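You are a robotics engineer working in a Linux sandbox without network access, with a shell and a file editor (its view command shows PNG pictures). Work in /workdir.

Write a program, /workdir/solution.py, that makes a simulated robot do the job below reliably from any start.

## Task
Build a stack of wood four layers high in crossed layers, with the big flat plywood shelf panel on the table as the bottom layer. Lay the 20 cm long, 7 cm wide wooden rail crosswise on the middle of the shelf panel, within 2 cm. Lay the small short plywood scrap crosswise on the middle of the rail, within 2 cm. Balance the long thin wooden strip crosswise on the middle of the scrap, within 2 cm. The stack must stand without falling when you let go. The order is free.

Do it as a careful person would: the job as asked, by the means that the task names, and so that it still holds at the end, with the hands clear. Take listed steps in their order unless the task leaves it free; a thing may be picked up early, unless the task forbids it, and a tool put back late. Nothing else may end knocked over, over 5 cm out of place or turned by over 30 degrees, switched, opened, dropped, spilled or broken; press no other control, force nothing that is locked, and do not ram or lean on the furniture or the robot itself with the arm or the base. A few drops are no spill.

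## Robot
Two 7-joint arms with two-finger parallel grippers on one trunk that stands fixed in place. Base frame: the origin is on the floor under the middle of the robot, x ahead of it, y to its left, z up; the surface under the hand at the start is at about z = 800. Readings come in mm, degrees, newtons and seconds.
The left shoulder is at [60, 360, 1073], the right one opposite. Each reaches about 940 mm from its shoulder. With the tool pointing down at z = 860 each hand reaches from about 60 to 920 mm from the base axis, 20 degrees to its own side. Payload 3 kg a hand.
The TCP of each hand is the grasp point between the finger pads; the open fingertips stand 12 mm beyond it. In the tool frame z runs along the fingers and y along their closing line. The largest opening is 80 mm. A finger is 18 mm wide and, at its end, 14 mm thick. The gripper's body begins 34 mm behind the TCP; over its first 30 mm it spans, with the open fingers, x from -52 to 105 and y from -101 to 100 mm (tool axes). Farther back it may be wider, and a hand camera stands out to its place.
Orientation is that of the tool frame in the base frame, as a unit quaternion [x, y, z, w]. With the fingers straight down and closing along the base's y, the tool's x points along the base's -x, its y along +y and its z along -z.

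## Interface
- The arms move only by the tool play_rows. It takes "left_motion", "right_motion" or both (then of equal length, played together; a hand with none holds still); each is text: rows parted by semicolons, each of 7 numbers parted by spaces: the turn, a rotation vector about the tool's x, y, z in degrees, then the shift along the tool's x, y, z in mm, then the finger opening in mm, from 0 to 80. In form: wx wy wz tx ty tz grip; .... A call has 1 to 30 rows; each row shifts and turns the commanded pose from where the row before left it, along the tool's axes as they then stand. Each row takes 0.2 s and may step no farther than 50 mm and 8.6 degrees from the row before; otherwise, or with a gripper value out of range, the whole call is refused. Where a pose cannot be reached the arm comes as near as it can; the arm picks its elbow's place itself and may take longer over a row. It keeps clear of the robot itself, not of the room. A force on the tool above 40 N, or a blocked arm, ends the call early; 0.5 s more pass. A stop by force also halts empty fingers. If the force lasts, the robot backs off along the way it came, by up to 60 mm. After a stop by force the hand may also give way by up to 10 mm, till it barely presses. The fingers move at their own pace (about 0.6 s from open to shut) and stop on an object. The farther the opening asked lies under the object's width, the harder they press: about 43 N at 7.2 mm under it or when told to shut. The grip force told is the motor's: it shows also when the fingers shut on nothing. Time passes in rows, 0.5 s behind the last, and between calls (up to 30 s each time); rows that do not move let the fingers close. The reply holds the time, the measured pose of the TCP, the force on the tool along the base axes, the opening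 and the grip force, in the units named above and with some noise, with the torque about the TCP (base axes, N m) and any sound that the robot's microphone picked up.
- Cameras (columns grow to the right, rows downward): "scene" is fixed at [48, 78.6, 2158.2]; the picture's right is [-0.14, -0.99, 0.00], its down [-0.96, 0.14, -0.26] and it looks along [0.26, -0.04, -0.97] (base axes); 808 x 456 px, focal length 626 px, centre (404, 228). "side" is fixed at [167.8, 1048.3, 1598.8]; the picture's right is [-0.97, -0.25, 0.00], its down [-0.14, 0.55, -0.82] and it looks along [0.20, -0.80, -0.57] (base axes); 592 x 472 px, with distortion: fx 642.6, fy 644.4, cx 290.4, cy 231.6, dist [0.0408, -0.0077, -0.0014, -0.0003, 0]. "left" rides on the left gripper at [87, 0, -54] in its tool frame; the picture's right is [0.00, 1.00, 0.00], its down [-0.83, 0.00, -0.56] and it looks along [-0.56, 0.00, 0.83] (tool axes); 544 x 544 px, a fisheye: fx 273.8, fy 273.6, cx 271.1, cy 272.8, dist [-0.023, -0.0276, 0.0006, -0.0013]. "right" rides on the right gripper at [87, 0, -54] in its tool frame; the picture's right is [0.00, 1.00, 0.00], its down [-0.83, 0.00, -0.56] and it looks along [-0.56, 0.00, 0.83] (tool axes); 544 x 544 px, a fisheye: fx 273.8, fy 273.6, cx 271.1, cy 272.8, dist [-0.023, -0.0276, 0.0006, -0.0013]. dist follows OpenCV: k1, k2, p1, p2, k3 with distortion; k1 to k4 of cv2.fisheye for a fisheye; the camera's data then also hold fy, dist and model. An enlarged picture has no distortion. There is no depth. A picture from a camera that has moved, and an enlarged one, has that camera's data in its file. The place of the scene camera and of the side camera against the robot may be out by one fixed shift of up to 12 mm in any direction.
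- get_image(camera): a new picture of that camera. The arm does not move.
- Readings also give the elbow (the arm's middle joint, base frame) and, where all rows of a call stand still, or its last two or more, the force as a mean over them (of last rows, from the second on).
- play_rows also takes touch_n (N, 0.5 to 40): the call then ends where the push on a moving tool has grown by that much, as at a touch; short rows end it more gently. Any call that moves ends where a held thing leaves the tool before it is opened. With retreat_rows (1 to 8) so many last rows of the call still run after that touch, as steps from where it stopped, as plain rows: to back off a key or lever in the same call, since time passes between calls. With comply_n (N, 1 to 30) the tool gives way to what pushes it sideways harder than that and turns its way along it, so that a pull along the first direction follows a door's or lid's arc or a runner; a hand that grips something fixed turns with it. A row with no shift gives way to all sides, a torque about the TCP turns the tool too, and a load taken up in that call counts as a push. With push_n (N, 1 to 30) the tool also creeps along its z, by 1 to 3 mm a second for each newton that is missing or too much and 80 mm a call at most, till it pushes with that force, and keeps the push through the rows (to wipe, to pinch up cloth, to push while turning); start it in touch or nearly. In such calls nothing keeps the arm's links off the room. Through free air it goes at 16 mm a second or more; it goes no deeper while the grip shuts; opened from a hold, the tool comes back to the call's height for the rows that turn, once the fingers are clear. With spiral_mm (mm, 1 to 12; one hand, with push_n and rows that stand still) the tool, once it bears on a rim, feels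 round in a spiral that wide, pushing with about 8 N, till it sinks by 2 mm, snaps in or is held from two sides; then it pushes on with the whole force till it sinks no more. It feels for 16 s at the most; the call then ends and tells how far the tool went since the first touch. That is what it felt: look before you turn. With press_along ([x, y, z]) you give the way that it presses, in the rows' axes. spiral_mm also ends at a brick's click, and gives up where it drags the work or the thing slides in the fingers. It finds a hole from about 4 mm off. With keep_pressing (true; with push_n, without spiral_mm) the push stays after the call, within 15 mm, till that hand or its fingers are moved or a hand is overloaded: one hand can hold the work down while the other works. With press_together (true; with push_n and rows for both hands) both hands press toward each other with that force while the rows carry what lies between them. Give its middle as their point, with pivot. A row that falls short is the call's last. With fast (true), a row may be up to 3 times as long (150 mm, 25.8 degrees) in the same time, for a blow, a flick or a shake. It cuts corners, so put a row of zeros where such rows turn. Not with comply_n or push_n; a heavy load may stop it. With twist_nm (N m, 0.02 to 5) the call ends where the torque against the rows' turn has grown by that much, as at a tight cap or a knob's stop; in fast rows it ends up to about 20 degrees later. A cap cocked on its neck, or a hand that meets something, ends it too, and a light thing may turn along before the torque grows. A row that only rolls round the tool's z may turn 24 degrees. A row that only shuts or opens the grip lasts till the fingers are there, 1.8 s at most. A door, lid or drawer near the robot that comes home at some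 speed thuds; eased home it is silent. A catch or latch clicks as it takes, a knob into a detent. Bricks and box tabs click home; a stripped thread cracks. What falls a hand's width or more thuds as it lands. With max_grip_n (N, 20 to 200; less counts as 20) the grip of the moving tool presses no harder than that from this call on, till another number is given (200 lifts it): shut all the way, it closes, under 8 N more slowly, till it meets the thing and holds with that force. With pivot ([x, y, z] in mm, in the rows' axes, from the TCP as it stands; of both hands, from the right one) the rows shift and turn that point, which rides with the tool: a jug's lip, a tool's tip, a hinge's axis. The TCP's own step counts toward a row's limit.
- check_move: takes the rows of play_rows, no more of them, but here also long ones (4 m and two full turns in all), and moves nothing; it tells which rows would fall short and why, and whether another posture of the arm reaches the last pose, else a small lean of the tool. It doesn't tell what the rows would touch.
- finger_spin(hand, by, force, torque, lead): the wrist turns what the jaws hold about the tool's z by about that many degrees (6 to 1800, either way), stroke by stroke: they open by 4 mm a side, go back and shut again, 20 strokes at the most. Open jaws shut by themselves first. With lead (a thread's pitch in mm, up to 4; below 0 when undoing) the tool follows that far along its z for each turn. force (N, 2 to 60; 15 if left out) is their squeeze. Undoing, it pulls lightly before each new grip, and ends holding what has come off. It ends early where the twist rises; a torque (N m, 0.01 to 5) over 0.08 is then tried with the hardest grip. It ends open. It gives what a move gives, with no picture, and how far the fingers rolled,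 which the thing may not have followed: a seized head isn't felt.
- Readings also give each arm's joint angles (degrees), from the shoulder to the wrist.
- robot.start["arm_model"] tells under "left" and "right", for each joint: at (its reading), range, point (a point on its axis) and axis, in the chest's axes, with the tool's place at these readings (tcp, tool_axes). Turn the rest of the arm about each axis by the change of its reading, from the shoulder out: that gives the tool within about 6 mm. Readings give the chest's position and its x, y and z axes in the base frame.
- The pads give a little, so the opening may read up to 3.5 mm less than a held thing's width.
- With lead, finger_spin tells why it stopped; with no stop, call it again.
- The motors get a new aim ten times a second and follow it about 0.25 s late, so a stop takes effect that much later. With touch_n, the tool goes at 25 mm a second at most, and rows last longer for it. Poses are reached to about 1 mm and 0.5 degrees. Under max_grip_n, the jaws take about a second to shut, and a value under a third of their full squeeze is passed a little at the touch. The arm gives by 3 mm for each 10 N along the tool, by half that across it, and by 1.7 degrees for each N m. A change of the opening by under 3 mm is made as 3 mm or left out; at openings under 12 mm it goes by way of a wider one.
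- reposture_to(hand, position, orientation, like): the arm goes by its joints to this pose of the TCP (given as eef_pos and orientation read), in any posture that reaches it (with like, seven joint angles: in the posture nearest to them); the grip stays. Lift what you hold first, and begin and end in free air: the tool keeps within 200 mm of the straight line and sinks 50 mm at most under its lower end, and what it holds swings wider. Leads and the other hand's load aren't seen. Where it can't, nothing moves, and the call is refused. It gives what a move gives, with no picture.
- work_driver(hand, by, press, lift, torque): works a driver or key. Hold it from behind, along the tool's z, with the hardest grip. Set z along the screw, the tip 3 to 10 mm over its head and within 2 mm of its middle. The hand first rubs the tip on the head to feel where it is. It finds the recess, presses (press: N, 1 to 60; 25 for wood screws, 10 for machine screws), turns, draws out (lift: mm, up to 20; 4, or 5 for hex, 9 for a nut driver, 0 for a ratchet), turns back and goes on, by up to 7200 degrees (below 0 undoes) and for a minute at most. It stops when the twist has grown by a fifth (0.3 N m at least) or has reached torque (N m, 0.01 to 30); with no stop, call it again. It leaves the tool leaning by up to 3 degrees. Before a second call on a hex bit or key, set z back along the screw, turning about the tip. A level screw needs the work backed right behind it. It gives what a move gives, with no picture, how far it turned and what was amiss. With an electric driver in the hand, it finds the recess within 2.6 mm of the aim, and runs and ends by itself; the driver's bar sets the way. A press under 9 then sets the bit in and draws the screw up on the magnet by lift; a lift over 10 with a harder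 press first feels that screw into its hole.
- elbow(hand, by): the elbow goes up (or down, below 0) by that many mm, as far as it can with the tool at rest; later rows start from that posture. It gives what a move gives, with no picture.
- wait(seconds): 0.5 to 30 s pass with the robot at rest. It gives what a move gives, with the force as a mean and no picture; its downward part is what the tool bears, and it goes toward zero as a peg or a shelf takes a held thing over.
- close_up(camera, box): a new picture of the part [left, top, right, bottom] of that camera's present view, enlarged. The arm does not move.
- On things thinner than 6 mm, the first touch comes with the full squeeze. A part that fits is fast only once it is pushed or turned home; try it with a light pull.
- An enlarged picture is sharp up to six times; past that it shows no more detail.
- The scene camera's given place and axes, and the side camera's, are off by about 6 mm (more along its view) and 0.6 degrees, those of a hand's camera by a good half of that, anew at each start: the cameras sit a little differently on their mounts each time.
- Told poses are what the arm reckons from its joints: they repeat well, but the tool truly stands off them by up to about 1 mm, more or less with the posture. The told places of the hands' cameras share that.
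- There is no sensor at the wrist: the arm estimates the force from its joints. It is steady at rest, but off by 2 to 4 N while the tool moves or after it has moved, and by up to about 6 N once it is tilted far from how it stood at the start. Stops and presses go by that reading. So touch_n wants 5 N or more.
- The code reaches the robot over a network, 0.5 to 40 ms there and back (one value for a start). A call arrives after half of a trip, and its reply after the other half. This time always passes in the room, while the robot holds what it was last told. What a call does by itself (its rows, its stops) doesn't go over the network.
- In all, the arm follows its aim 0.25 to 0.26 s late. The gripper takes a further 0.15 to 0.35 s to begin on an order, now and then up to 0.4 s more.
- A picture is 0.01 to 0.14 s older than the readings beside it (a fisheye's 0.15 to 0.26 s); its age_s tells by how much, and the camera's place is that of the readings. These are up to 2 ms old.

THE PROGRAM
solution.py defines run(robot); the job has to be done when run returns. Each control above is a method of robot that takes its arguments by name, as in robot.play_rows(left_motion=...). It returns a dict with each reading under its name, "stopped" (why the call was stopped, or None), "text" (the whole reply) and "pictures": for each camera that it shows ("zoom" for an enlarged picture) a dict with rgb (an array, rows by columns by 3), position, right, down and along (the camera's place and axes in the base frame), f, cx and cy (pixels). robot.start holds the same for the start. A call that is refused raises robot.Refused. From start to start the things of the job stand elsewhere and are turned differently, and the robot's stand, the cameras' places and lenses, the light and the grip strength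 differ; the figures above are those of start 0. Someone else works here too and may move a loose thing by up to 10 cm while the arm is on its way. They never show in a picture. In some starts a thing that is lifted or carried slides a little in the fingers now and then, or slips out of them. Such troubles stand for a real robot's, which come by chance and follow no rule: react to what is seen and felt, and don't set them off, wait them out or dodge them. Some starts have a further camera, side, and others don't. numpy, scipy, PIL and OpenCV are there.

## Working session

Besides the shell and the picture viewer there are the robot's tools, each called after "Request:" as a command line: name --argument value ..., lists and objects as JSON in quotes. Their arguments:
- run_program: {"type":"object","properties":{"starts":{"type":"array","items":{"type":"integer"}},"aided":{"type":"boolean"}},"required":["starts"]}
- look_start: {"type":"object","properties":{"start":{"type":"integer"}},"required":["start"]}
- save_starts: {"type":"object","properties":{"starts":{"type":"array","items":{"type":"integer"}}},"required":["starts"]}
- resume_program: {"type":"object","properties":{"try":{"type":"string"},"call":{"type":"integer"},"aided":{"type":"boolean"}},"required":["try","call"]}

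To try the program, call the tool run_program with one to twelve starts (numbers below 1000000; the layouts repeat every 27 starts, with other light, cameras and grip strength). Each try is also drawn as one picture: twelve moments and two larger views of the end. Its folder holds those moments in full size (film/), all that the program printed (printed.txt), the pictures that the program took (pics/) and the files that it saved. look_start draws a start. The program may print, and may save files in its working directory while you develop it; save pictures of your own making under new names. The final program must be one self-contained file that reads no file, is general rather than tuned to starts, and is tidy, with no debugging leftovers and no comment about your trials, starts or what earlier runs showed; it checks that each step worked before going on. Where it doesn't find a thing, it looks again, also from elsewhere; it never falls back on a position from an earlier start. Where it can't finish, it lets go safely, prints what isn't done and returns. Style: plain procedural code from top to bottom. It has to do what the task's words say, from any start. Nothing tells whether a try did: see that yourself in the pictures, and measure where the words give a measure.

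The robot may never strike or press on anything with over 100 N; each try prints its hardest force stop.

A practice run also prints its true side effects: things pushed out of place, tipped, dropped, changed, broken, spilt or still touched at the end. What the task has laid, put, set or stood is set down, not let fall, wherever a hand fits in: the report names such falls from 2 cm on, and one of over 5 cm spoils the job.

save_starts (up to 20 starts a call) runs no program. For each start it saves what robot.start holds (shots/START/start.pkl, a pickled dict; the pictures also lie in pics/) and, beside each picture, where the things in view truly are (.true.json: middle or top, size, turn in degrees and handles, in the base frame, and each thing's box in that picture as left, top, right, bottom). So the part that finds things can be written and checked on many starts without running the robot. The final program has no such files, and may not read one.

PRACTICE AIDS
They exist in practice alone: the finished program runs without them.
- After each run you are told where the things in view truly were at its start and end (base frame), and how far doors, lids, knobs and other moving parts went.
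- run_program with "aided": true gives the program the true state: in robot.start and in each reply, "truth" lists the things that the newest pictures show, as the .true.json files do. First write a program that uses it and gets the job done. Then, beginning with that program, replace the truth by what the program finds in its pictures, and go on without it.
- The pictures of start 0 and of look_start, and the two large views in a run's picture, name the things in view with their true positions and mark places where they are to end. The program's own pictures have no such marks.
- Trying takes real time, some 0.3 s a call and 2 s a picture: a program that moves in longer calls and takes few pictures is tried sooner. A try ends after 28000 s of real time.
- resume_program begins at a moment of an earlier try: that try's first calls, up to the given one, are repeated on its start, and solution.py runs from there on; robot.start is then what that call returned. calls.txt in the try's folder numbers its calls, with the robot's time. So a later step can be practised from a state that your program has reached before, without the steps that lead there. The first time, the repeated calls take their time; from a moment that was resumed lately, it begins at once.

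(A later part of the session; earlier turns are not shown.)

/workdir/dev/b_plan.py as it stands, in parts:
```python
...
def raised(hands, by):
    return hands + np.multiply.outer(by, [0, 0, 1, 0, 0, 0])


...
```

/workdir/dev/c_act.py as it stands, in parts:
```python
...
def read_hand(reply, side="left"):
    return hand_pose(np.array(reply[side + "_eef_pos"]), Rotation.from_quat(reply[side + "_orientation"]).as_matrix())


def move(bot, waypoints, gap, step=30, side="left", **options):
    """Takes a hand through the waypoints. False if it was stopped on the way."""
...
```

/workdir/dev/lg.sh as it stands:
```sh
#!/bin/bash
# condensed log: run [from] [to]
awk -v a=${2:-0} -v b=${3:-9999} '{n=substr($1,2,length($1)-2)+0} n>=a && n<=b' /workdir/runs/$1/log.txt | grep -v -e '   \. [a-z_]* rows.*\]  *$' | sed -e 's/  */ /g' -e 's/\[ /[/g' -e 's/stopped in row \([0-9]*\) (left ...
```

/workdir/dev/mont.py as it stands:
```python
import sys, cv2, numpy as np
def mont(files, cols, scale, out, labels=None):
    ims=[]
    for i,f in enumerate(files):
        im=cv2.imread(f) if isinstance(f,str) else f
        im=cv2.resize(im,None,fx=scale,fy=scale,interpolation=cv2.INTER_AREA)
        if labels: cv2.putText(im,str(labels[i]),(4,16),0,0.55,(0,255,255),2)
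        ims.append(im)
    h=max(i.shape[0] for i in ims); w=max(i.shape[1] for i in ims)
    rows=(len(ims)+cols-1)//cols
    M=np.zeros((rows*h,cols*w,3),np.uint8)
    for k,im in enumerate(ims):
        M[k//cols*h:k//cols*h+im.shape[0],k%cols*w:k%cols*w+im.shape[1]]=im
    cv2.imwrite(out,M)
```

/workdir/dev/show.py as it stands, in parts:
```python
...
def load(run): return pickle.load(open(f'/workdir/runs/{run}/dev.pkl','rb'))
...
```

```bash
cd /workdir/dev && python - <<'E'
import pickle
d=pickle.load(open('/workdir/runs/011_start69/dev.pkl','rb'))
import numpy as np
np.set_printoptions(precision=0,suppress=True)
for e in d['pics']: print(e['n'],e['hand'],np.array(e['pic']['position']))
E
python show.py 011_start69 16 22 41 47 54 60 66 74 80 86
```

```text
4 [ 438.  300. 1216.    0.   -0.   -0.] [ 352.  300. 1269.]
6 [ 389.  287. 1216.    0.   -0.   -0.] [ 302.  287. 1269.]
8 [ 424.  252. 1216.   -0.    0.    0.] [ 338.  252. 1270.]
10 [ 432.  -10. 1215.   20.    0.    0.] [ 351.  -40. 1268.]
12 [ 384.  -23. 1216.   20.    0.   -0.] [ 303.  -52. 1270.]
14 [ 420.  -58. 1216.   20.    0.   -0.] [ 339.  -88. 1270.]
16 [ 775.  246. 1243.   10.  -15.    0.] [ 679.  229. 1272.]
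18 [ 725.  235. 1239.   10.  -15.   -0.] [ 629.  218. 1269.]
20 [ 762.  198. 1241.   10.  -15.   -0.] [ 666.  181. 1270.]
22 [ 721.  302. 1216.  -90.    0.    0.] [ 722.  389. 1270.]
24 [ 673.  289. 1216.  -90.   -0.   -0.] [ 674.  376. 1270.]
26 [ 709.  254. 1216.  -90.   -0.    0.] [ 709.  340. 1270.]
28 [599. 167. 861.   1.  -5.  -0.] [509. 166. 907.]
34 [ 641. -167.  851.   -0.   -5.   -0.] [ 550. -166.  897.]
40 [ 442.  327. 1216.   -0.    0.   -0.] [ 356.  328. 1270.]
43 [ 392.  314. 1216.    0.    0.    0.] [ 306.  314. 1270.]
45 [ 427.  277. 1217.   -0.   -0.   -0.] [ 341.  278. 1270.]
47 [ 452.  -39. 1217.   20.   -0.   -0.] [ 371.  -68. 1270.]
49 [ 403.  -53. 1216.   20.   -0.    0.] [ 322.  -82. 1270.]
51 [ 438.  -88. 1216.   20.   -0.    0.] [ 357. -118. 1270.]
53 [ 574.  -74. 1240.   10.  -15.   -0.] [ 478.  -91. 1270.]
55 [ 525.  -88. 1240.   10.  -15.   -0.] [ 429. -105. 1270.]
57 [ 560. -124. 1241.   10.  -15.   -0.] [ 464. -140. 1270.]
60 [ 594.  -76. 1241.  -90.  -15.   -0.] [ 594.   22. 1270.]
62 [ 545.  -89. 1240.  -90.  -15.   -0.] [ 545.    9. 1269.]
64 [ 580. -125. 1240.  -90.  -15.   -0.] [ 580.  -27. 1270.]
66 [ 607.  411. 1219.  -45.    0.    1.] [ 546.  472. 1273.]
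68 [ 555.  399. 1216.  -45.    0.   -0.] [ 495.  460. 1270.]
70 [ 591.  363. 1216.  -45.    0.   -0.] [ 530.  424. 1270.]
73 [ 346.  116. 1214.    0.   -0.    0.] [ 259.  116. 1268.]
76 [ 297.  103. 1216.   -0.   -0.    0.] [ 211.  103. 1269.]
78 [ 333.   67. 1216.    0.   -0.    0.] [ 246.   67. 1270.]
80 [ 689.  115. 1240.  -90.  -15.   -0.] [ 690.  213. 1270.]
82 [ 640.  101. 1240.  -90.  -15.   -0.] [ 641.  199. 1270.]
84 [ 676.   67. 1241.  -90.  -15.    0.] [ 677.  164. 1270.]
86 [ 619.  -62. 1240.   -0.  -15.    0.] [ 522.  -62. 1270.]
88 [ 571.  -75. 1240.   -0.  -15.    0.] [ 474.  -75. 1270.]
90 [ 607. -110. 1240.    0.  -15.   -0.] [ 510. -110. 1270.]
```

View /workdir/dev/m1.png

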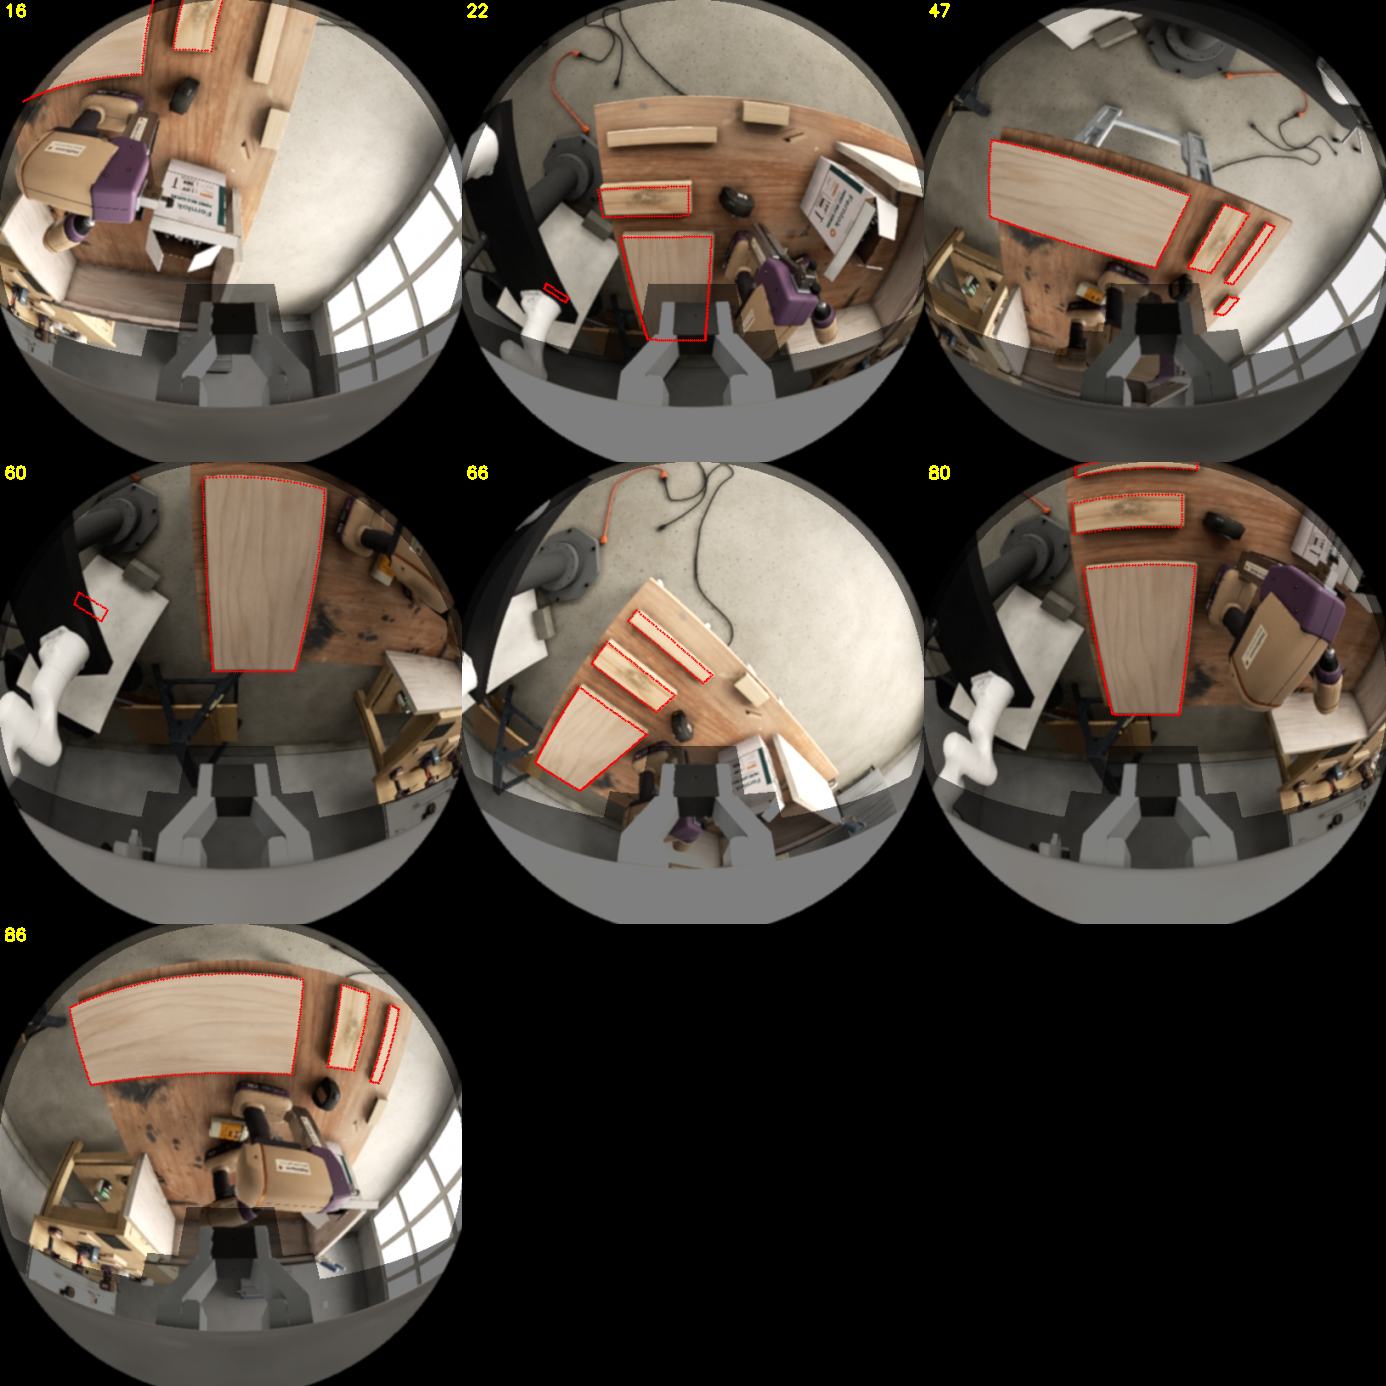

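```bash
cd /workdir/dev && ./lg.sh 011_start65 26 400 300 | grep -v candidates | cut -c1-330
```

```text
[26] confirm panel 1.00 [312.6 -189.8 808.8] err(-0.4 2.2 -0.2 0.2) | rail 0.98 [343.3 185.5 809.5] err(0.3 0.5 0.5 -0.1) | scrap 0.91 [391.1 368.6 809. ] err(0.1 0.6 0.0 -0.6) | strip 0.95 [477.3 266.9 806. ] err(-0.7 -0.1 0.0 -0.2)
[26] survey True mount [-0.43, -4.75, 4.55, -0.12, -0.09, -0.24] panel [312.9 -189.8 808.8] 85 err(-0.1 2.2 -0.2 0.2) | rail [343.2 185.4 809.5] -0 err(0.2 0.4 0.5 -0.0) | scrap [391. 367.9 809. ] -0 err(0.0 -0.1 0.0 -0.3) | strip [477.2 267. 806. ] -0 err(-0.8 -0.0 0.0 -0.1)
[26] plan_step rail cost 0.07 strain 0.00 [343.2 185.4 816.1 -0. 8. 0. ] shift None
[28] confirm rail 1.00 [344.5 185.9 809.5] err(1.5 0.9 0.5 -0.1) | strip 0.00 [477.2 267. 806. ] err(-0.8 -0.0 0.0 -0.1)
[28] plan_step rail cost 0.03 strain 0.00 [344.5 185.9 816.1 -0.1 8. 0. ] shift None
[32] take held [-0.5 -0.3 5.4]
[35] laying_pose held [-0.5 -0.3 5.4] pitch -8.1; change [0.3 0.2 -1.2 0.4 0.1 0.2]
[35] aim True true held-expected [2.3 -0.6 0.2] tilt 0
[37] . play_rows rows 30 touch [313.6 -190. 832. -4.5 8.2 0.1] F [0.2 1.5 1.8] gap 69.6 elb 19 STOP touch 15
[43] confirm panel 0.59 [313.2 -191.9 808.8] err(0.2 0.1 -0.2 -0.1) | rail 0.87 [311.7 -189.4 827.1] err(0.7 0.6 0.1 0.2)
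[43] inspect False
[43] carry False
[59] confirm panel 0.99 [313.5 -190.3 808.8] err(0.5 1.7 -0.2 0.2) | rail 0.93 [311. -188.8 827.1] err(0.0 1.2 0.1 0.5) | scrap 0.86 [391.2 368.5 809. ] err(0.2 0.5 0.0 -0.2) | strip 0.87 [477.1 266.8 806. ] err(-0.9 -0.2 0.0 -0.1)
[73] confirm panel 0.99 [313.5 -190.1 808.8] err(0.5 1.9 -0.2 0.2) | rail 0.88 [311.2 -188.6 827.1] err(0.2 1.4 0.1 0.6) | scrap 0.90 [391.1 368.2 809. ] err(0.1 0.2 0.0 -0.3) | strip 0.93 [477.3 267.3 806. ] err(-0.7 0.3 0.0 -0.0)
[73] survey True mount [0.01, -4.87, 3.77, -0.15, -0.09, -0.36] panel [313.4 -190.4 808.8] 85 err(0.4 1.6 -0.2 0.3) | rail [311.2 -188.9 827.1] 176 err(0.2 1.1 0.1 0.5) | scrap [390.6 368.1 809. ] -0 err(-0.4 0.1 0.0 -0.2) | strip [477.1 267.4 806. ] -0 err(-0.9 0.4 0.0 -0.0)
[73] plan_step scrap cost 0.11 strain 0.00 [390.6 368.1 816.1 -0.2 8. -0. ] shift None
[75] confirm scrap 0.99 [390.7 368.9 809. ] err(-0.3 0.9 0.0 0.0)
[75] plan_step scrap cost 0.07 strain 0.00 [390.7 368.9 816.1 0. 8. -0. ] shift None
[79] take held [-1.1 -0.4 7.2]
[82] DROPPED ('scrap', 255) [347.3 61.7 861.8 -52. 8.2 -0.2]
[84] carry False
[96] confirm panel 1.00 [313. -190.5 808.8] err(-0.0 1.5 -0.2 0.2) | rail 0.63 [311.2 -189.4 827.1] err(0.2 0.6 0.1 0.6) | strip 0.85 [476.9 266.7 806. ] err(-1.1 -0.3 0.0 0.2)
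[109] confirm panel 0.99 [312.7 -187.7 808.8] err(-0.3 4.3 -0.2 0.1) | strip 0.87 [478.1 269.9 806. ] err(0.1 2.9 0.0 0.1) | rail 0.65 [311. -186.8 827.1] err(-0.0 3.2 0.1 0.8) | scrap 0.84 [356.3 86.4 818.3] err(0.3 2.4 1.3 -0.7)
[115] confirm panel 0.93 [312.8 -189.7 808.8] err(-0.2 2.3 -0.2 0.2) | strip 0.98 [477.6 267.1 806. ] err(-0.4 0.1 0.0 -0.1) | scrap 0.88 [355.9 84.8 817.4] err(-0.1 0.8 0.4 -0.9) | rail 0.67 [311.2 -188.8 827.1] err(0.2 1.2 0.1 0.8)
[121] confirm panel 0.92 [312.8 -189.8 808.8] err(-0.2 2.2 -0.2 0.2) | strip 0.97 [477.6 267.4 806. ] err(-0.4 0.4 0.0 -0.2) | scrap 1.00 [356.3 85.2 818.1] err(0.3 1.2 1.1 -0.5) | rail 0.76 [311.2 -188.8 827.1] err(0.2 1.2 0.1 0.6)
[121] survey True mount [-0.72, -3.95, 3.68, -0.07, -0.04, -0.28] panel [313. -190.1 808.8] 85 err(0.0 1.9 -0.2 0.2) | strip [477.3 267.2 806. ] -0 err(-0.7 0.2 0.0 -0.1) | scrap [356.3 85.2 818.1] 154 err(0.3 1.2 1.1 -0.5) TILT 21.5 TRUETILT 27 | rail [311.3 -188.9 827.1] 176 err(0.3 1.1 0.1 0.6)
[121] plan_step scrap cost 0.07 strain 0.00 [357.5 87.5 824.7 -29.4 8.2 -21.8] shift None
[123] confirm scrap 1.00 [356.6 84.2 817.6] err(0.6 0.2 0.6 0.2)
[123] plan_step scrap cost 0.06 strain 0.00 [357.8 86.4 824.3 -28.6 8.4 -21. ] shift None
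[125] . play_rows rows 19 touch [357.3 87.3 826.4 -28.8 8.3 -20.9] F [1.4 0.8 1.6] gap 52.4 elb 1 STOP touch 18
[127] take held [-2.3 0.1 9. ]
[132] laying_pose held [-2.3 0.1 9. ] pitch 8.0; change [-0. 1. 2.1 -0.2 0. 0.1]
[132] aim True true held-expected [0.7 0.2 0.2] tilt 7
[134] . play_rows rows 30 touch [311.7 -188.6 856.7 -94.6 8. 0.3] F [0.5 -0.2 1.4] gap 39.6 elb 19 STOP touch 14
[140] confirm panel 0.90 [313.7 -190.1 808.8] err(0.7 1.9 -0.2 0.1) | rail 0.88 [311.8 -188.5 827.1] err(0.8 1.5 0.1 0.7) | scrap 0.97 [313.2 -185.7 845.6] err(1.2 2.3 0.6 0.4)
[140] inspect True
[140] carry True
[140] plan_step strip cost 0.50 strain 0.02 [477.3 267.2 824. -45.1 0. 0. ] shift [23. 55.4 0. ]
[142] confirm strip 1.00 [478.9 266.5 806. ] err(0.9 -0.5 0.0 0.1)
[142] plan_step strip cost 0.51 strain 0.02 [478.9 266.5 824. -44.9 0. 0. ] shift [23. 55.4 0. ]
[145] . play_rows rows 12 touch [479.3 266.5 823.7 -44.8 0.1 -0.1] F [-0.3 -0.8 0.3] gap 0.0 elb 29 STOP touch 9
[146] . play_rows rows 15 [480.8 268.9 823.8 -44.7 0.1 -0.1] F [0.3 -1.3 0.7] gap 3.0 elb 29 STOP stopped in row 4 (left hand): the force on the tool passed its limit at 40 N (the readings are from after the stop); the commanded pose is now the measured one 
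[147] slide False
[161] confirm panel 1.00 [313.2 -190.2 808.8] err(0.2 1.8 -0.2 0.3) | strip 0.32 [501.8 321.9 806. ] err(21.8 53.9 0.0 0.1) | scrap 0.93 [312.7 -186.7 845.6] err(0.7 1.3 0.6 0.6) | rail 0.69 [311.3 -189.3 827.1] err(0.3 0.7 0.1 0.8)
[174] confirm panel 0.99 [311.6 -187.8 808.8] err(-1.4 4.2 -0.2 0.2) | scrap 0.80 [311.7 -184.8 845.6] err(-0.3 3.2 0.6 0.4) | rail 0.76 [309.7 -186.3 829.7] err(-1.3 3.7 2.7 -0.6) | strip 0.89 [479.9 269.9 806. ] err(-0.1 1.9 0.0 -0.5)
[174] survey True mount [-0.62, -3.98, 3.58, -0.06, -0.09, -0.33] panel [313.2 -190.7 808.8] 85 err(0.2 1.3 -0.2 0.3) | scrap [313.1 -186.9 845.6] -94 err(1.1 1.1 0.6 0.8) | rail [309.7 -186.3 829.7] 174 err(-1.3 3.7 2.7 -0.6) TILT 4.1 | strip [479.1 268. 806. ] -0 err(-0.9 -0.0 0.0 -0.2)
[174] parking [550. -200. 816.1 -90. 8. 0. ]
[174] plan_step scrap cost 0.30 strain 0.25 [312.2 -198.9 852.7 -94.2 8. 0. ] shift None
[180] confirm rail 0.74 [312.2 -187.7 827.2] err(1.2 2.3 0.2 0.1) | scrap 1.00 [312.9 -185.6 845.6] err(0.9 2.4 0.6 0.4)
[180] plan_step scrap cost 0.03 strain 0.00 [312.9 -185.6 852.7 -94.6 8. 0. ] shift None
[184] take held [-0.6 -0. 6.1]
[193] . play_rows rows 30 touch [550.2 -200. 814.9 -89.9 7.7 -0.1] F [0.7 -0.4 2.2] gap 39.2 elb 27 STOP touch 28
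[201] confirm scrap 1.00 [551.2 -201.2 809. ] err(1.2 0.8 0.0 -0.0)
[201] inspect True
[201] carry True
[201] plan_step rail cost 0.18 strain 0.11 [294.4 -185.6 834.3 -4.1 -9.4 -4.4] shift None
[205] confirm rail 0.99 [313.6 -190.1 825.3] err(2.6 -0.1 -1.7 0.5)
[205] plan_step rail cost 0.03 strain 0.02 [313.6 -190.1 831.5 -4.5 -5.4 -0. ] shift None
[209] take held [0.5 -0.7 5.9]
[211] aim False true held-expected [2. 0.2 -2.5] tilt 0
[211] parking [340. 160. 815.7 -180. -5. 0. ]
[213] . play_rows rows 30 touch [340.3 159.4 813.9 -180. -5.5 0. ] F [1.1 -1. 0.2] gap 69.6 elb 16 STOP touch 28
[215] carry False
[229] confirm panel 0.96 [313.9 -190. 808.8] err(0.9 2.0 -0.2 0.3) | scrap 0.97 [550.1 -200.8 809. ] err(0.1 1.2 0.0 -0.0) | rail 1.00 [342.3 159.3 809.5] err(0.3 0.3 0.5 0.0) | strip 0.94 [479.4 268. 806. ] err(-0.6 0.0 0.0 -0.1)
[243] confirm panel 0.86 [314.1 -190.5 808.8] err(1.1 1.5 -0.2 0.3) | scrap 0.99 [550.2 -201.1 809. ] err(0.2 0.9 0.0 -0.0) | rail 0.98 [342.5 159.6 809.5] err(0.5 0.6 0.5 0.2) | strip 0.88 [479.5 268. 806. ] err(-0.5 0.0 0.0 -0.1)
[243] survey True mount [-0.93, -4.75, 3.4, -0.1, -0.03, -0.33] panel [313.4 -190.6 808.8] 85 err(0.4 1.4 -0.2 0.3) | scrap [549.8 -201.1 809. ] 90 err(-0.2 0.9 0.0 -0.0) | rail [341.7 159.3 809.5] 0 err(-0.3 0.3 0.5 0.2) | strip [478.8 267.7 806. ] -0 err(-1.2 -0.3 0.0 -0.0)
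[243] plan_step rail cost 0.07 strain 0.00 [341.7 159.3 816.1 0.2 8. 0. ] shift None
[248] confirm rail 1.00 [342.7 159.5 809.5] err(0.7 0.5 0.5 -0.0) | strip 0.47 [478.8 267.7 806. ] err(-1.2 -0.3 0.0 -0.0)
[248] plan_step rail cost 0.03 strain 0.00 [342.7 159.5 816.1 -0. 8. -0. ] shift None
[252] take held [-0.9 -0.4 5.7]
[254] laying_pose held [-0.9 -0.4 5.7] pitch -8.0; change [-0. 0.4 -0.8 -0.3 0. 0.1]
[254] aim True true held-expected [1.6 -0.8 -0.1] tilt 0
[256] . play_rows rows 30 touch [312.9 -190.2 832.6 -5.3 8. 0.2] F [0.2 -0.1 1. ] gap 69.6 elb 46 STOP touch 15
[262] confirm panel 0.89 [313. -190.6 808.8] err(-0.0 1.4 -0.2 0.2) | rail 0.99 [311.7 -190. 827.1] err(-0.3 1.0 0.1 0.1)
[262] inspect True
[262] carry True
[262] plan_step scrap cost 0.08 strain 0.01 [549.8 -201.1 816.1 -90. 8. 0. ] shift None
[271] confirm scrap 1.00 [550. -201.3 809. ] err(-0.0 0.7 0.0 -0.1)
[271] plan_step scrap cost 0.03 strain 0.00 [550. -201.3 816.1 -90.1 8. 0. ] shift None
[276] take held [-1.5 0.7 6.8]
[281] laying_pose held [-1.5 0.7 6.8] pitch 8.1; change [-0.6 0.6 -0.2 0. 0.1 -0.2]
[281] aim True true held-expected [-0.4 0. -0.1] tilt 0
[283] . play_rows rows 30 touch [312. -190.4 852.6 -94.7 7.9 -0.2] F [0.2 -1.1 1.5] gap 39.2 elb 12 STOP touch 16
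[289] confirm panel 0.90 [313. -190.7 808.8] err(-0.0 1.3 -0.2 0.2) | rail 0.98 [311.6 -190. 827.1] err(-0.4 1.0 0.1 0.0) | scrap 0.95 [311.6 -189.4 845.6] err(-0.4 0.6 0.6 0.5)
[289] inspect True
[289] carry True
[289] plan_step strip cost 0.51 strain 0.00 [480. 269.9 825.6 60. 12. -0. ] shift [-55.4 23. 0. ]
[294] confirm strip 1.00 [479.9 268.3 806. ] err(-0.1 0.3 0.0 -0.2)
[294] plan_step strip cost 0.52 strain 0.00 [481.1 270.4 825.6 59.8 12. 0. ] shift [-55.4 23. 0. ]
[297] . play_rows rows 12 touch [480.7 270.1 825.3 59.6 11.9 0.1] F [1.9 0.8 1.7] gap 0.0 elb 44 STOP touch 9
[300] confirm strip 0.94 [425.5 292.2 806. ] err(-0.5 1.2 0.0 -0.1)
[300] slide True
[300] plan_step strip cost 0.06 strain 0.00 [425.5 292.2 816.1 -0.1 8. -0. ] shift None
[302] confirm strip 1.00 [426.2 291.9 806. ] err(0.2 0.9 0.0 -0.0)
[302] plan_step strip cost 0.03 strain 0.00 [426.2 291.9 816.1 -0. 8. -0. ] shift None
[306] take held [-2.2 0.2 8.5]
[311] aim False true held-expected [1.3 -0.7 -0.1] tilt 1
[311] parking [550. -200. 816.1 -90. 8. 0. ]
[316] . play_rows rows 30 touch [550.2 -199.9 814.3 -89.9 8.4 -0.1] F [0.4 -1.2 1.7] gap 29.2 elb 2 STOP touch 28
[318] carry False
[335] confirm panel 1.00 [313.2 -190.7 808.8] err(0.2 1.3 -0.2 0.4) | scrap 0.91 [312.1 -189.4 845.6] err(0.1 0.6 0.6 0.3) | rail 0.72 [311.9 -186.3 827.1] err(-0.1 4.7 0.1 3.6) | strip 0.84 [549.4 -198.7 806. ] err(-0.6 1.3 0.0 0.4)
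[351] confirm panel 0.99 [313.5 -190.9 808.8] err(0.5 1.1 -0.2 0.4) | scrap 0.95 [311.9 -189.5 845.6] err(-0.1 0.5 0.6 0.3) | rail 0.79 [312.2 -190.1 827.1] err(0.2 0.9 0.1 0.2) | strip 0.93 [550. -199.1 806. ] err(0.0 0.9 0.0 0.5)
[351] survey True mount [-0.45, -5.08, 2.74, -0.16, -0.04, -0.34] panel [312.9 -190.4 808.8] 85 err(-0.1 1.6 -0.2 0.3) | scrap [311.7 -189.2 845.6] -94 err(-0.3 0.8 0.6 0.6) | rail [311.7 -189.8 827.1] 175 err(-0.3 1.2 0.1 0.2) | strip [549.8 -198.8 806. ] 90 err(-0.2 1.2 0.0 0.4)
[351] plan_step strip cost 0.07 strain 0.00 [549.8 -198.8 816.1 -89.6 8. 0. ] shift None
[358] confirm strip 1.00 [550.6 -200.1 806. ] err(0.6 -0.1 0.0 0.1)
[358] plan_step strip cost 0.07 strain 0.00 [550.6 -200.1 816.1 -89.9 8. 0. ] shift None
[363] take held [-1.1 0.1 9.4]
[370] laying_pose held [-1.1 0.1 9.4] pitch 7.8; change [0.2 -0. -0.6 -0.6 -0.2 -0.4]
[370] aim True true held-expected [0.2 -1.2 0.6] tilt 0
[372] . play_rows rows 30 touch [312.2 -190.2 870.2 -5. 7.9 -0.3] F [0.8 -0.3 1.7] gap 29.2 elb 19 STOP touch 15
[378] confirm panel 0.99 [312.8 -189.7 808.8] err(-0.2 2.3 -0.2 0.2) | rail 0.88 [311.7 -188.4 827.1] err(-0.3 2.6 0.1 0.9) | scrap 0.94 [311.5 -188.4 845.6] err(-0.5 2.6 0.6 0.4) | strip 1.00 [311.4 -189.6 860.6] err(0.4 1.4 0.6 0.3)
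[378] inspect True
[378] carry True
```

```bash
cd /workdir/runs/011_start65 && ls; ls film; grep -n '^\[14[0-9]\]' log.txt | cut -c1-400; sed -n 143,150p calls.txt | cut -c1-600
```

```text
calls.txt
dev.pkl
film
film.png
log.txt
pics
printed.txt
solution.py
00_0s.png
01_37s.png
02_74s.png
03_97s.png
04_130s.png
05_165s.png
06_221s.png
07_282s.png
08_355s.png
09_443s.png
10_551s.png
11_678s.png
146:[140] confirm panel 0.90 [ 313.7 -190.1  808.8] err(0.7 1.9 -0.2 0.1) | rail 0.88 [ 311.8 -188.5  827.1] err(0.8 1.5 0.1 0.7) | scrap 0.97 [ 313.2 -185.7  845.6] err(1.2 2.3 0.6 0.4)
147:[140] inspect True
148:[140] carry True
149:[140] plan_step strip cost 0.50 strain 0.02 [477.3 267.2 824.  -45.1   0.    0. ] shift [23.  55.4  0. ]
150:[141]    . play_rows rows 16  [477.8 267.  868.2 -45.3   0.1  -0. ] F [ 0.6 -2.   0.8] gap 0.0 elb 9 q [ 39   3 -26 151   3  26 -35]  
151:[142] confirm strip 1.00 [478.9 266.5 806. ] err(0.9 -0.5 0.0 0.1)
152:[142] plan_step strip cost 0.51 strain 0.02 [478.9 266.5 824.  -44.9   0.    0. ] shift [23.  55.4  0. ]
153:[143]    . play_rows rows 3  [479.4 266.2 869.3 -44.8   0.1  -0.1] F [ 0.5 -1.   0.6] gap 0.0 elb 9 q [ 39   3 -26 151   3  26 -34]  
154:[144]    . play_rows rows 10 touch [479.  266.1 831.9 -44.8   0.1  -0.1] F [ 0.2 -0.1  0.4] gap 0.0 elb 26 q [ 38  10 -23 150  11  21 -40]  
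155:[145]    . play_rows rows 12 touch [479.3 266.5 823.7 -44.8   0.1  -0.1] F [-0.3 -0.8  0.3] gap 0.0 elb 29 q [ 37  12 -22 150  13  20 -42] STOP stopped in row 9 (left hand): the force on the tool changed by as much as was asked; the commanded pose now lies on the row's line, as far along as the tool got 
156:[146]    . play_rows rows 15  [480.8 268.9 823.8 -44.7   0.1  -0.1] F [ 0.3 -1.3  0.7] gap 3.0 elb 29 q [ 36  12 -22 150  13  20 -42] STOP stopped in row 4 (left hand): the force on the tool passed its limit at 40 N (the readings are from after the stop); the commanded pose is now the measured one 
157:[147]    . play_rows rows 6  [480.7 269.7 868.6 -44.7   0.1  -0.1] F [ 0.5 -0.3 -0.9] gap 0.0 elb 9 q [ 38   3 -25 151   3  26 -35]  
158:[147] slide False
159:[148]    . play_rows rows 13  [ 411.   308.4 1216.3   -0.1    0.     0. ] F [0.  0.5 0.4] gap 0.0 elb 58 q [ 26 -38 -13 132  -8  86  17]  
160:[149]    . elbow rows 1  [ 411.1  308.3 1216.3   -0.1    0.     0.1] F [0.2 0.1 0.2] gap 0.0 elb 58 q [ 26 -38 -13 132  -8  86  17]  
143 277.0 s play_rows
144 279.6 s play_rows
145 281.9 s play_rows
146 283.1 s play_rows
147 284.8 s play_rows
148 287.9 s play_rows
149 288.8 s elbow
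150 288.8 s get_image
```

```bash
cd /workdir/dev && python show.py 011_start65 142 35 211 311 41 43; cp m1.png m2.png; python show.py 011_start69 34; grep -c 'aim False' ../runs/0{08,09,10,11}*/log.txt
```

```text
../runs/008_start0/log.txt:0
../runs/009_start13/log.txt:0
../runs/009_start2/log.txt:0
../runs/009_start21/log.txt:0
../runs/009_start25/log.txt:0
../runs/009_start26/log.txt:0
../runs/009_start3/log.txt:0
../runs/009_start5/log.txt:0
../runs/009_start6/log.txt:0
../runs/010_start34/log.txt:0
../runs/010_start44/log.txt:0
../runs/010_start48/log.txt:0
../runs/010_start52/log.txt:0
../runs/010_start58/log.txt:0
../runs/010_start62/log.txt:0
../runs/010_start63/log.txt:0
../runs/010_start64/log.txt:0
../runs/011_start55/log.txt:0
../runs/011_start61/log.txt:0
../runs/011_start65/log.txt:2
../runs/011_start68/log.txt:0
../runs/011_start69/log.txt:1
```

View /workdir/dev/m2.png

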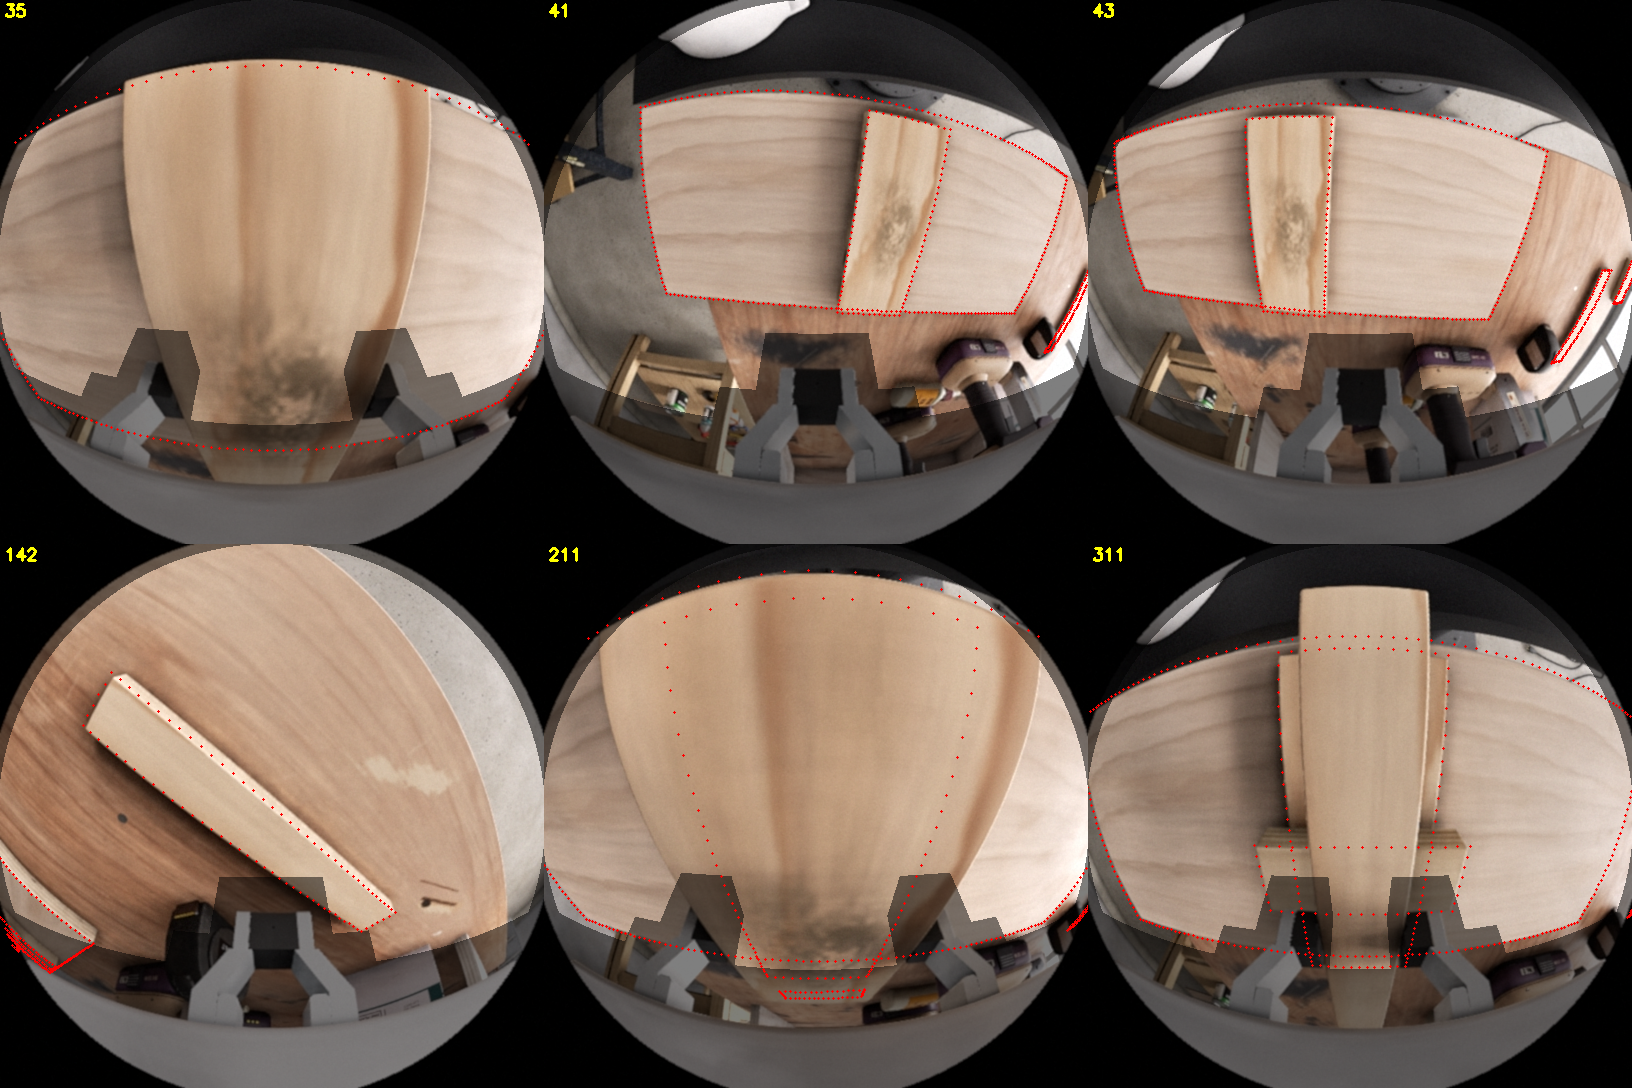

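```bash
cd /workdir/dev && grep -h -B1 -A0 'slide ' ../runs/0{08,09,10,11}*/log.txt >/dev/null; for f in ../runs/0{08,09,10,11}*/log.txt; do python - $f <<'E'
import sys,re
L=open(sys.argv[1]).read().split('\n')
for i,l in enumerate(L):
    if re.match(r'\[\d+\] slide',l):
        j=max(k for k in range(i) if 'plan_step' in L[k])
        print(sys.argv[1][8:-8],re.sub(r'\s+',' ',L[j]))
        for k in range(j+1,i):
            if 'play_rows' in L[k] and ('STOP' in L[k] or 'STOP' in L[k-1]): print('     ',re.sub(r'\s+',' ',L[k])[:110])
E
done
cat > /tmp/t_slide.py <<'E'

def run(robot):
    bot = SimpleNamespace(robot=robot, reply=robot.start, hand=read_hand(robot.start))
    print(robot.start["text"][:900])
    p = raised(bot.hand, -2)
    d = np.array([23, 55.4, 0, 0, 0, 0]) / 60
    for k in (0, 2, 4, 6, 9, 12, 16, 20):
        ok = move(bot, [p + k * d], 0, 5)
        print(k, bot.hand.round(1), bot.reply["left_wrist_force"], bot.reply["left_moment"], bot.reply["left_finger_gap"], bot.reply["left_gripper_force"], bot.reply["stopped"])
        if not ok: break
E
cat a_vision.py b_plan.py c_act.py /tmp/t_slide.py > ../solution.py
```

```text
008_start0 [29] plan_step rail cost 0.41 strain 0.00 [304.3 127.1 832.6 -90.2 12. 0. ] shift [5.7 5.7 0. ]
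      [32] . play_rows rows 12 touch [305. 126. 832.4 -90.2 11.8 0.1] F [-0.8 0.1 2.4] gap 0.0 elb 4 q [ -4 1 48 161
      [33] . play_rows rows 5 [310.5 131.4 832.4 -90.2 11.7 0.1] F [-2.3 -1.3 10.6] gap 0.0 elb 4 q [ -5 0 48 161 -2
008_start0 [57] plan_step scrap cost 0.87 strain 0.41 [641.8 326.1 831.4 -60. -10. 0. ] shift [-38.8 16.1 0. ]
      [60] . play_rows rows 12 touch [642.4 326.3 830.9 -60.1 -10. 0.1] F [ 1.7 -2.3 -0.4] gap 0.0 elb 13 q [ 8 26 -
      [61] . play_rows rows 12 [604.2 341.7 830.9 -60.1 -10. 0.1] F [ 2.9 -2.9 7.4] gap 0.0 elb 11 q [ 6 22 -4 131 2
009_start13 [51] plan_step scrap cost 0.81 strain 0.12 [536.5 291.5 832.4 -89.5 -20. 0. ] shift [-105. 0. 0.]
      [54] . play_rows rows 12 touch [536. 290.8 832.5 -89.5 -20. -0. ] F [-0.4 -0.3 1.4] gap 0.0 elb 32 q [ 24 17 -
      [55] . play_rows rows 25 [432.3 290.4 832.5 -89.5 -19.9 0.2] F [4.3 0. 3.9] gap 0.0 elb 10 q [ 25 4 -15 156 55
009_start21 [51] plan_step scrap cost 1.32 strain 0.85 [650.2 313.5 832.4 -44.8 -20. 0. ] shift [-29.7 29.7 0. ]
      [54] . play_rows rows 12 touch [649.7 313.2 833.7 -45. -19.9 -0.2] F [ 1.1 1.5 -0.4] gap 0.0 elb 24 q [ 14 27 
      [55] . play_rows rows 12 [620.9 343.1 833.4 -45.2 -20. -0.1] F [1.9 0.2 5. ] gap 0.0 elb 21 q [ 11 23 -7 129 5
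009_start25 [32] plan_step rail cost 0.50 strain 0.00 [ 485.2 297.5 832.4 -104.9 -10. 0. ] shift [-38.8 -16.1 0. ]
      [35] . play_rows rows 12 touch [ 485.5 297.5 832.5 -104.8 -9.9 0.1] F [-0.7 0.8 0.5] gap 0.0 elb 5 q [ 12 10 -
      [36] . play_rows rows 12 [ 446.7 281.2 832.2 -104.7 -9.7 -0.2] F [1.6 1.4 6.1] gap 0.0 elb 3 q [ 13 6 -1 155 2
009_start25 [86] plan_step scrap cost 1.09 strain 0.51 [715.2 367.2 835. 74.6 24. -12. ] shift [-105. 0. 0.]
      [89] . play_rows rows 12 touch [714.8 366.5 834.7 74.5 24. -12.1] F [0. 0.8 1.8] gap 0.0 elb 14 q [ -1 37 -5 1
      [90] . play_rows rows 25 [609.5 366.5 834.8 74.5 24. -12.2] F [ 2.4 -0.7 3.5] gap 0.0 elb 9 q [ -2 24 -3 126 4
009_start3 [52] plan_step scrap cost 0.74 strain 0.19 [723.6 343. 834. -74.7 -10. 12. ] shift [-42. 0. 0.]
      [56] . play_rows rows 12 touch [724. 342.8 833.4 -74.9 -10.1 12.2] F [-0.2 -0.1 0.8] gap 0.0 elb 49 q [-15 36 
      [57] . play_rows rows 12 [682.5 342.9 833.2 -74.9 -10.1 12.4] F [ 2.6 -0.8 5. ] gap 0.0 elb 50 q [-17 31 17 12
009_start3 [78] plan_step strip cost 0.60 strain 0.00 [543.1 247.9 826.4 -89.9 -20. 0. ] shift [ 0. 80. 0.]
      [81] . play_rows rows 12 touch [543.5 248. 826.2 -89.7 -20. 0.2] F [-0.7 0.1 1.9] gap 0.0 elb 11 q [ 16 18 -4 
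      [82] . play_rows rows 20 [543.2 326.9 826. -89.7 -20.1 0.4] F [ 0.4 -1.9 4.2] gap 0.0 elb 15 q [ 9 18 -8 137 4
009_start5 [72] plan_step strip cost 0.59 strain 0.00 [332.6 370.3 826.6 29.9 24. -0. ] shift [ 25.9 -10.7 0. ]
      [75] . play_rows rows 12 touch [332.2 370.1 826.5 29.9 23.9 -0.2] F [ 2.1 -0.6 1.4] gap 0.0 elb 2 q [ 8 -2 -14
      [76] . play_rows rows 9 [358. 359.6 826.6 30. 24.3 -0.1] F [-2.1 1.1 7. ] gap 0.0 elb 3 q [ 9 2 -13 159 16 42 
009_start6 [48] plan_step scrap cost 0.58 strain 0.05 [895.9 297.5 832.4 0.2 -20. -0. ] shift [-38.8 16.1 0. ]
      [51] . play_rows rows 12 touch [896.5 297.9 832.2 0.4 -20.6 -0.1] F [-0.5 0.8 1.9] gap 0.0 elb 12 q [ 1 63 6 6
      [52] . play_rows rows 12 [858.5 313.5 832.4 0.2 -20.7 -0. ] F [ 0.7 -1.8 4.9] gap 0.0 elb 15 q [ -1 54 5 78 -1
010_start34 [105] plan_step strip cost 0.54 strain 0.02 [ 535.3 300.5 825.4 -105. -10. 0. ] shift [-60. 0. 0.]
      [108] . play_rows rows 12 touch [ 534.9 299.2 825.3 -105.3 -10.1 -0.2] F [-0.1 -0.6 0.9] gap 0.0 elb 34 q [ 26
      [109] . play_rows rows 16 [ 475.2 299.8 825.3 -105.3 -10. -0.1] F [ 2.2 -0.7 5.6] gap 0.0 elb 22 q [ 27 11 -18
010_start44 [50] plan_step scrap cost 0.68 strain 0.04 [553.4 265.6 831.4 -75.1 -10. -0. ] shift [ 0. 42. 0.]
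      [53] . play_rows rows 12 touch [554. 265.5 832.4 -74.9 -10. -0.4] F [ 1.7 2.1 -1.8] gap 0.0 elb 15 q [ 18 17 -
      [54] . play_rows rows 12 [553.6 306.6 832.2 -74.9 -10. -0.3] F [0.8 1.4 2.7] gap 0.0 elb 15 q [ 14 17 -8 138 3
010_start48 [63] plan_step scrap cost 1.56 strain 1.45 [646.1 312.1 834. -74.8 -10. 12. ] shift [-29.7 29.7 0. ]
      [69] . play_rows rows 12 touch [645.4 311.5 834.5 -74.6 -10.1 11.9] F [ 1.7 -0.4 1.8] gap 0.0 elb 15 q [ 11 26
      [70] . play_rows rows 12 [617.6 340.8 834.2 -74.6 -10. 12.1] F [ 2.3 -3.2 4. ] gap 0.0 elb 8 q [ 6 22 -1 133 3
010_start52 [32] plan_step rail cost 0.49 strain 0.00 [ 485. 300.3 832.4 -104.9 -10. 0. ] shift [-38.8 -16.1 0. ]
      [35] . play_rows rows 12 touch [ 484.6 300.4 832.1 -104.9 -10.1 -0.1] F [-1.8 0.5 8. ] gap 0.0 elb 21 q [ -14 
      [36] . play_rows rows 12 [ 446.9 284.4 832.2 -104.9 -9.9 0.1] F [3. 1.7 7.1] gap 0.0 elb 14 q [ -14 6 24 156 2
010_start52 [68] plan_step scrap cost 1.27 strain 0.94 [695.9 361.5 832.6 -74.9 0. 12. ] shift [-80. 0. 0.]
      [78] . play_rows rows 12 touch [695.8 362.2 832.1 -74.9 0.1 11.9] F [0.2 0.2 2.4] gap 0.0 elb 44 q [ 16 33 -15
      [79] . play_rows rows 20 [618.6 361.3 832. -75. 0. 12.1] F [ 1.3 -0.8 7.7] gap 0.0 elb 41 q [ 18 24 -16 133 10
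010_start58 [28] plan_step rail cost 0.41 strain 0.00 [426.2 293.2 832.6 -90. 12. -0. ] shift [ 6.1 14.8 0. ]
      [31] . play_rows rows 12 touch [426.8 293.5 832.5 -90.2 12. 0.1] F [ 1.8 -0.6 -0.2] gap 0.0 elb 16 q [-22 4 32
      [32] . play_rows rows 7 [432.4 306.7 832.4 -90.4 11.8 0.1] F [-1.1 -1.2 6.5] gap 0.0 elb 17 q [-23 5 30 157 -3
010_start62 [54] plan_step scrap cost 0.91 strain 0.26 [735.5 414.8 834. -45.1 -10. 12. ] shift [-42. 0. 0.]
      [57] . play_rows rows 12 touch [735. 415.1 833.8 -45.2 -9.7 12.1] F [-0.5 -0.4 -0.2] gap 0.0 elb 11 q [ -1 36 
      [58] . play_rows rows 12 [695.5 414.8 833.8 -45.2 -9.9 12.3] F [3.4 0.3 2.5] gap 0.0 elb 9 q [ -2 31 -3 119 3 
010_start63 [32] plan_step rail cost 0.41 strain 0.00 [366.1 177. 832.6 -90.2 12. 0. ] shift [0. 8. 0.]
      [35] . play_rows rows 12 touch [365.9 176.6 833.1 -90.4 12.1 0.2] F [ 1.3 -0.8 0.4] gap 0.0 elb 7 q [ 6 2 25 1
      [36] . play_rows rows 5 [366.7 183.3 832.7 -90.5 11.9 0.3] F [ 0.7 -3.2 5.6] gap 0.0 elb 7 q [ 6 2 25 159 -25 
010_start64 [31] plan_step rail cost 0.41 strain 0.00 [363.5 175.1 832.6 -89.8 12. 0. ] shift [0. 8. 0.]
      [34] . play_rows rows 12 touch [363.8 174.3 833.1 -89.9 11.8 0. ] F [ 0. -0.3 2.4] gap 0.0 elb 5 q [ 15 2 17 1
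      [35] . play_rows rows 5 [364.1 181.4 832.9 -89.8 12.2 0. ] F [-0.3 -2.3 7.3] gap 0.0 elb 5 q [ 15 2 16 159 -24
011_start55 [76] plan_step rail cost 0.43 strain 0.01 [380.6 99.8 839.9 0.2 0. 0. ] shift [16.1 38.8 0. ]
      [79] . play_rows rows 12 touch [381. 99.6 845.6 0.5 0. -0.1] F [-0.6 -0.1 2.1] gap 0.0 elb 18 q [ 8 6 29 154 -
      [80] . play_rows rows 12 [396.7 138.3 843.3 0.5 0. -0.2] F [-2.9 -0.5 1.3] gap 0.0 elb 14 q [ 5 5 27 156 -6 20
011_start61 [115] plan_step strip cost 0.55 strain 0.03 [ 534.9 299.4 825.4 -104.9 -10. 0. ] shift [-55.4 23. 0. ]
      [118] . play_rows rows 12 touch [ 535.1 299.6 825.4 -104.8 -10.2 -0.1] F [-1.2 0. 1.3] gap 0.0 elb 41 q [ 30 1
      [119] . play_rows rows 15 [ 479.5 323.3 825.2 -104.9 -10.2 0.1] F [ 1.9 -0.8 5.6] gap 0.0 elb 29 q [ 29 11 -22
011_start65 [142] plan_step strip cost 0.51 strain 0.02 [478.9 266.5 824. -44.9 0. 0. ] shift [23. 55.4 0. ]
      [145] . play_rows rows 12 touch [479.3 266.5 823.7 -44.8 0.1 -0.1] F [-0.3 -0.8 0.3] gap 0.0 elb 29 q [ 37 12 
      [146] . play_rows rows 15 [480.8 268.9 823.8 -44.7 0.1 -0.1] F [ 0.3 -1.3 0.7] gap 3.0 elb 29 q [ 36 12 -22 15
      [147] . play_rows rows 6 [480.7 269.7 868.6 -44.7 0.1 -0.1] F [ 0.5 -0.3 -0.9] gap 0.0 elb 9 q [ 38 3 -25 151 
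011_start65 [294] plan_step strip cost 0.52 strain 0.00 [481.1 270.4 825.6 59.8 12. 0. ] shift [-55.4 23. 0. ]
      [297] . play_rows rows 12 touch [480.7 270.1 825.3 59.6 11.9 0.1] F [1.9 0.8 1.7] gap 0.0 elb 44 q [ 43 14 -31
      [298] . play_rows rows 15 [425.9 293.2 825.2 60. 12. 0.1] F [2.7 1.2 7.8] gap 0.0 elb 23 q [ 43 6 -32 156 34 2
```

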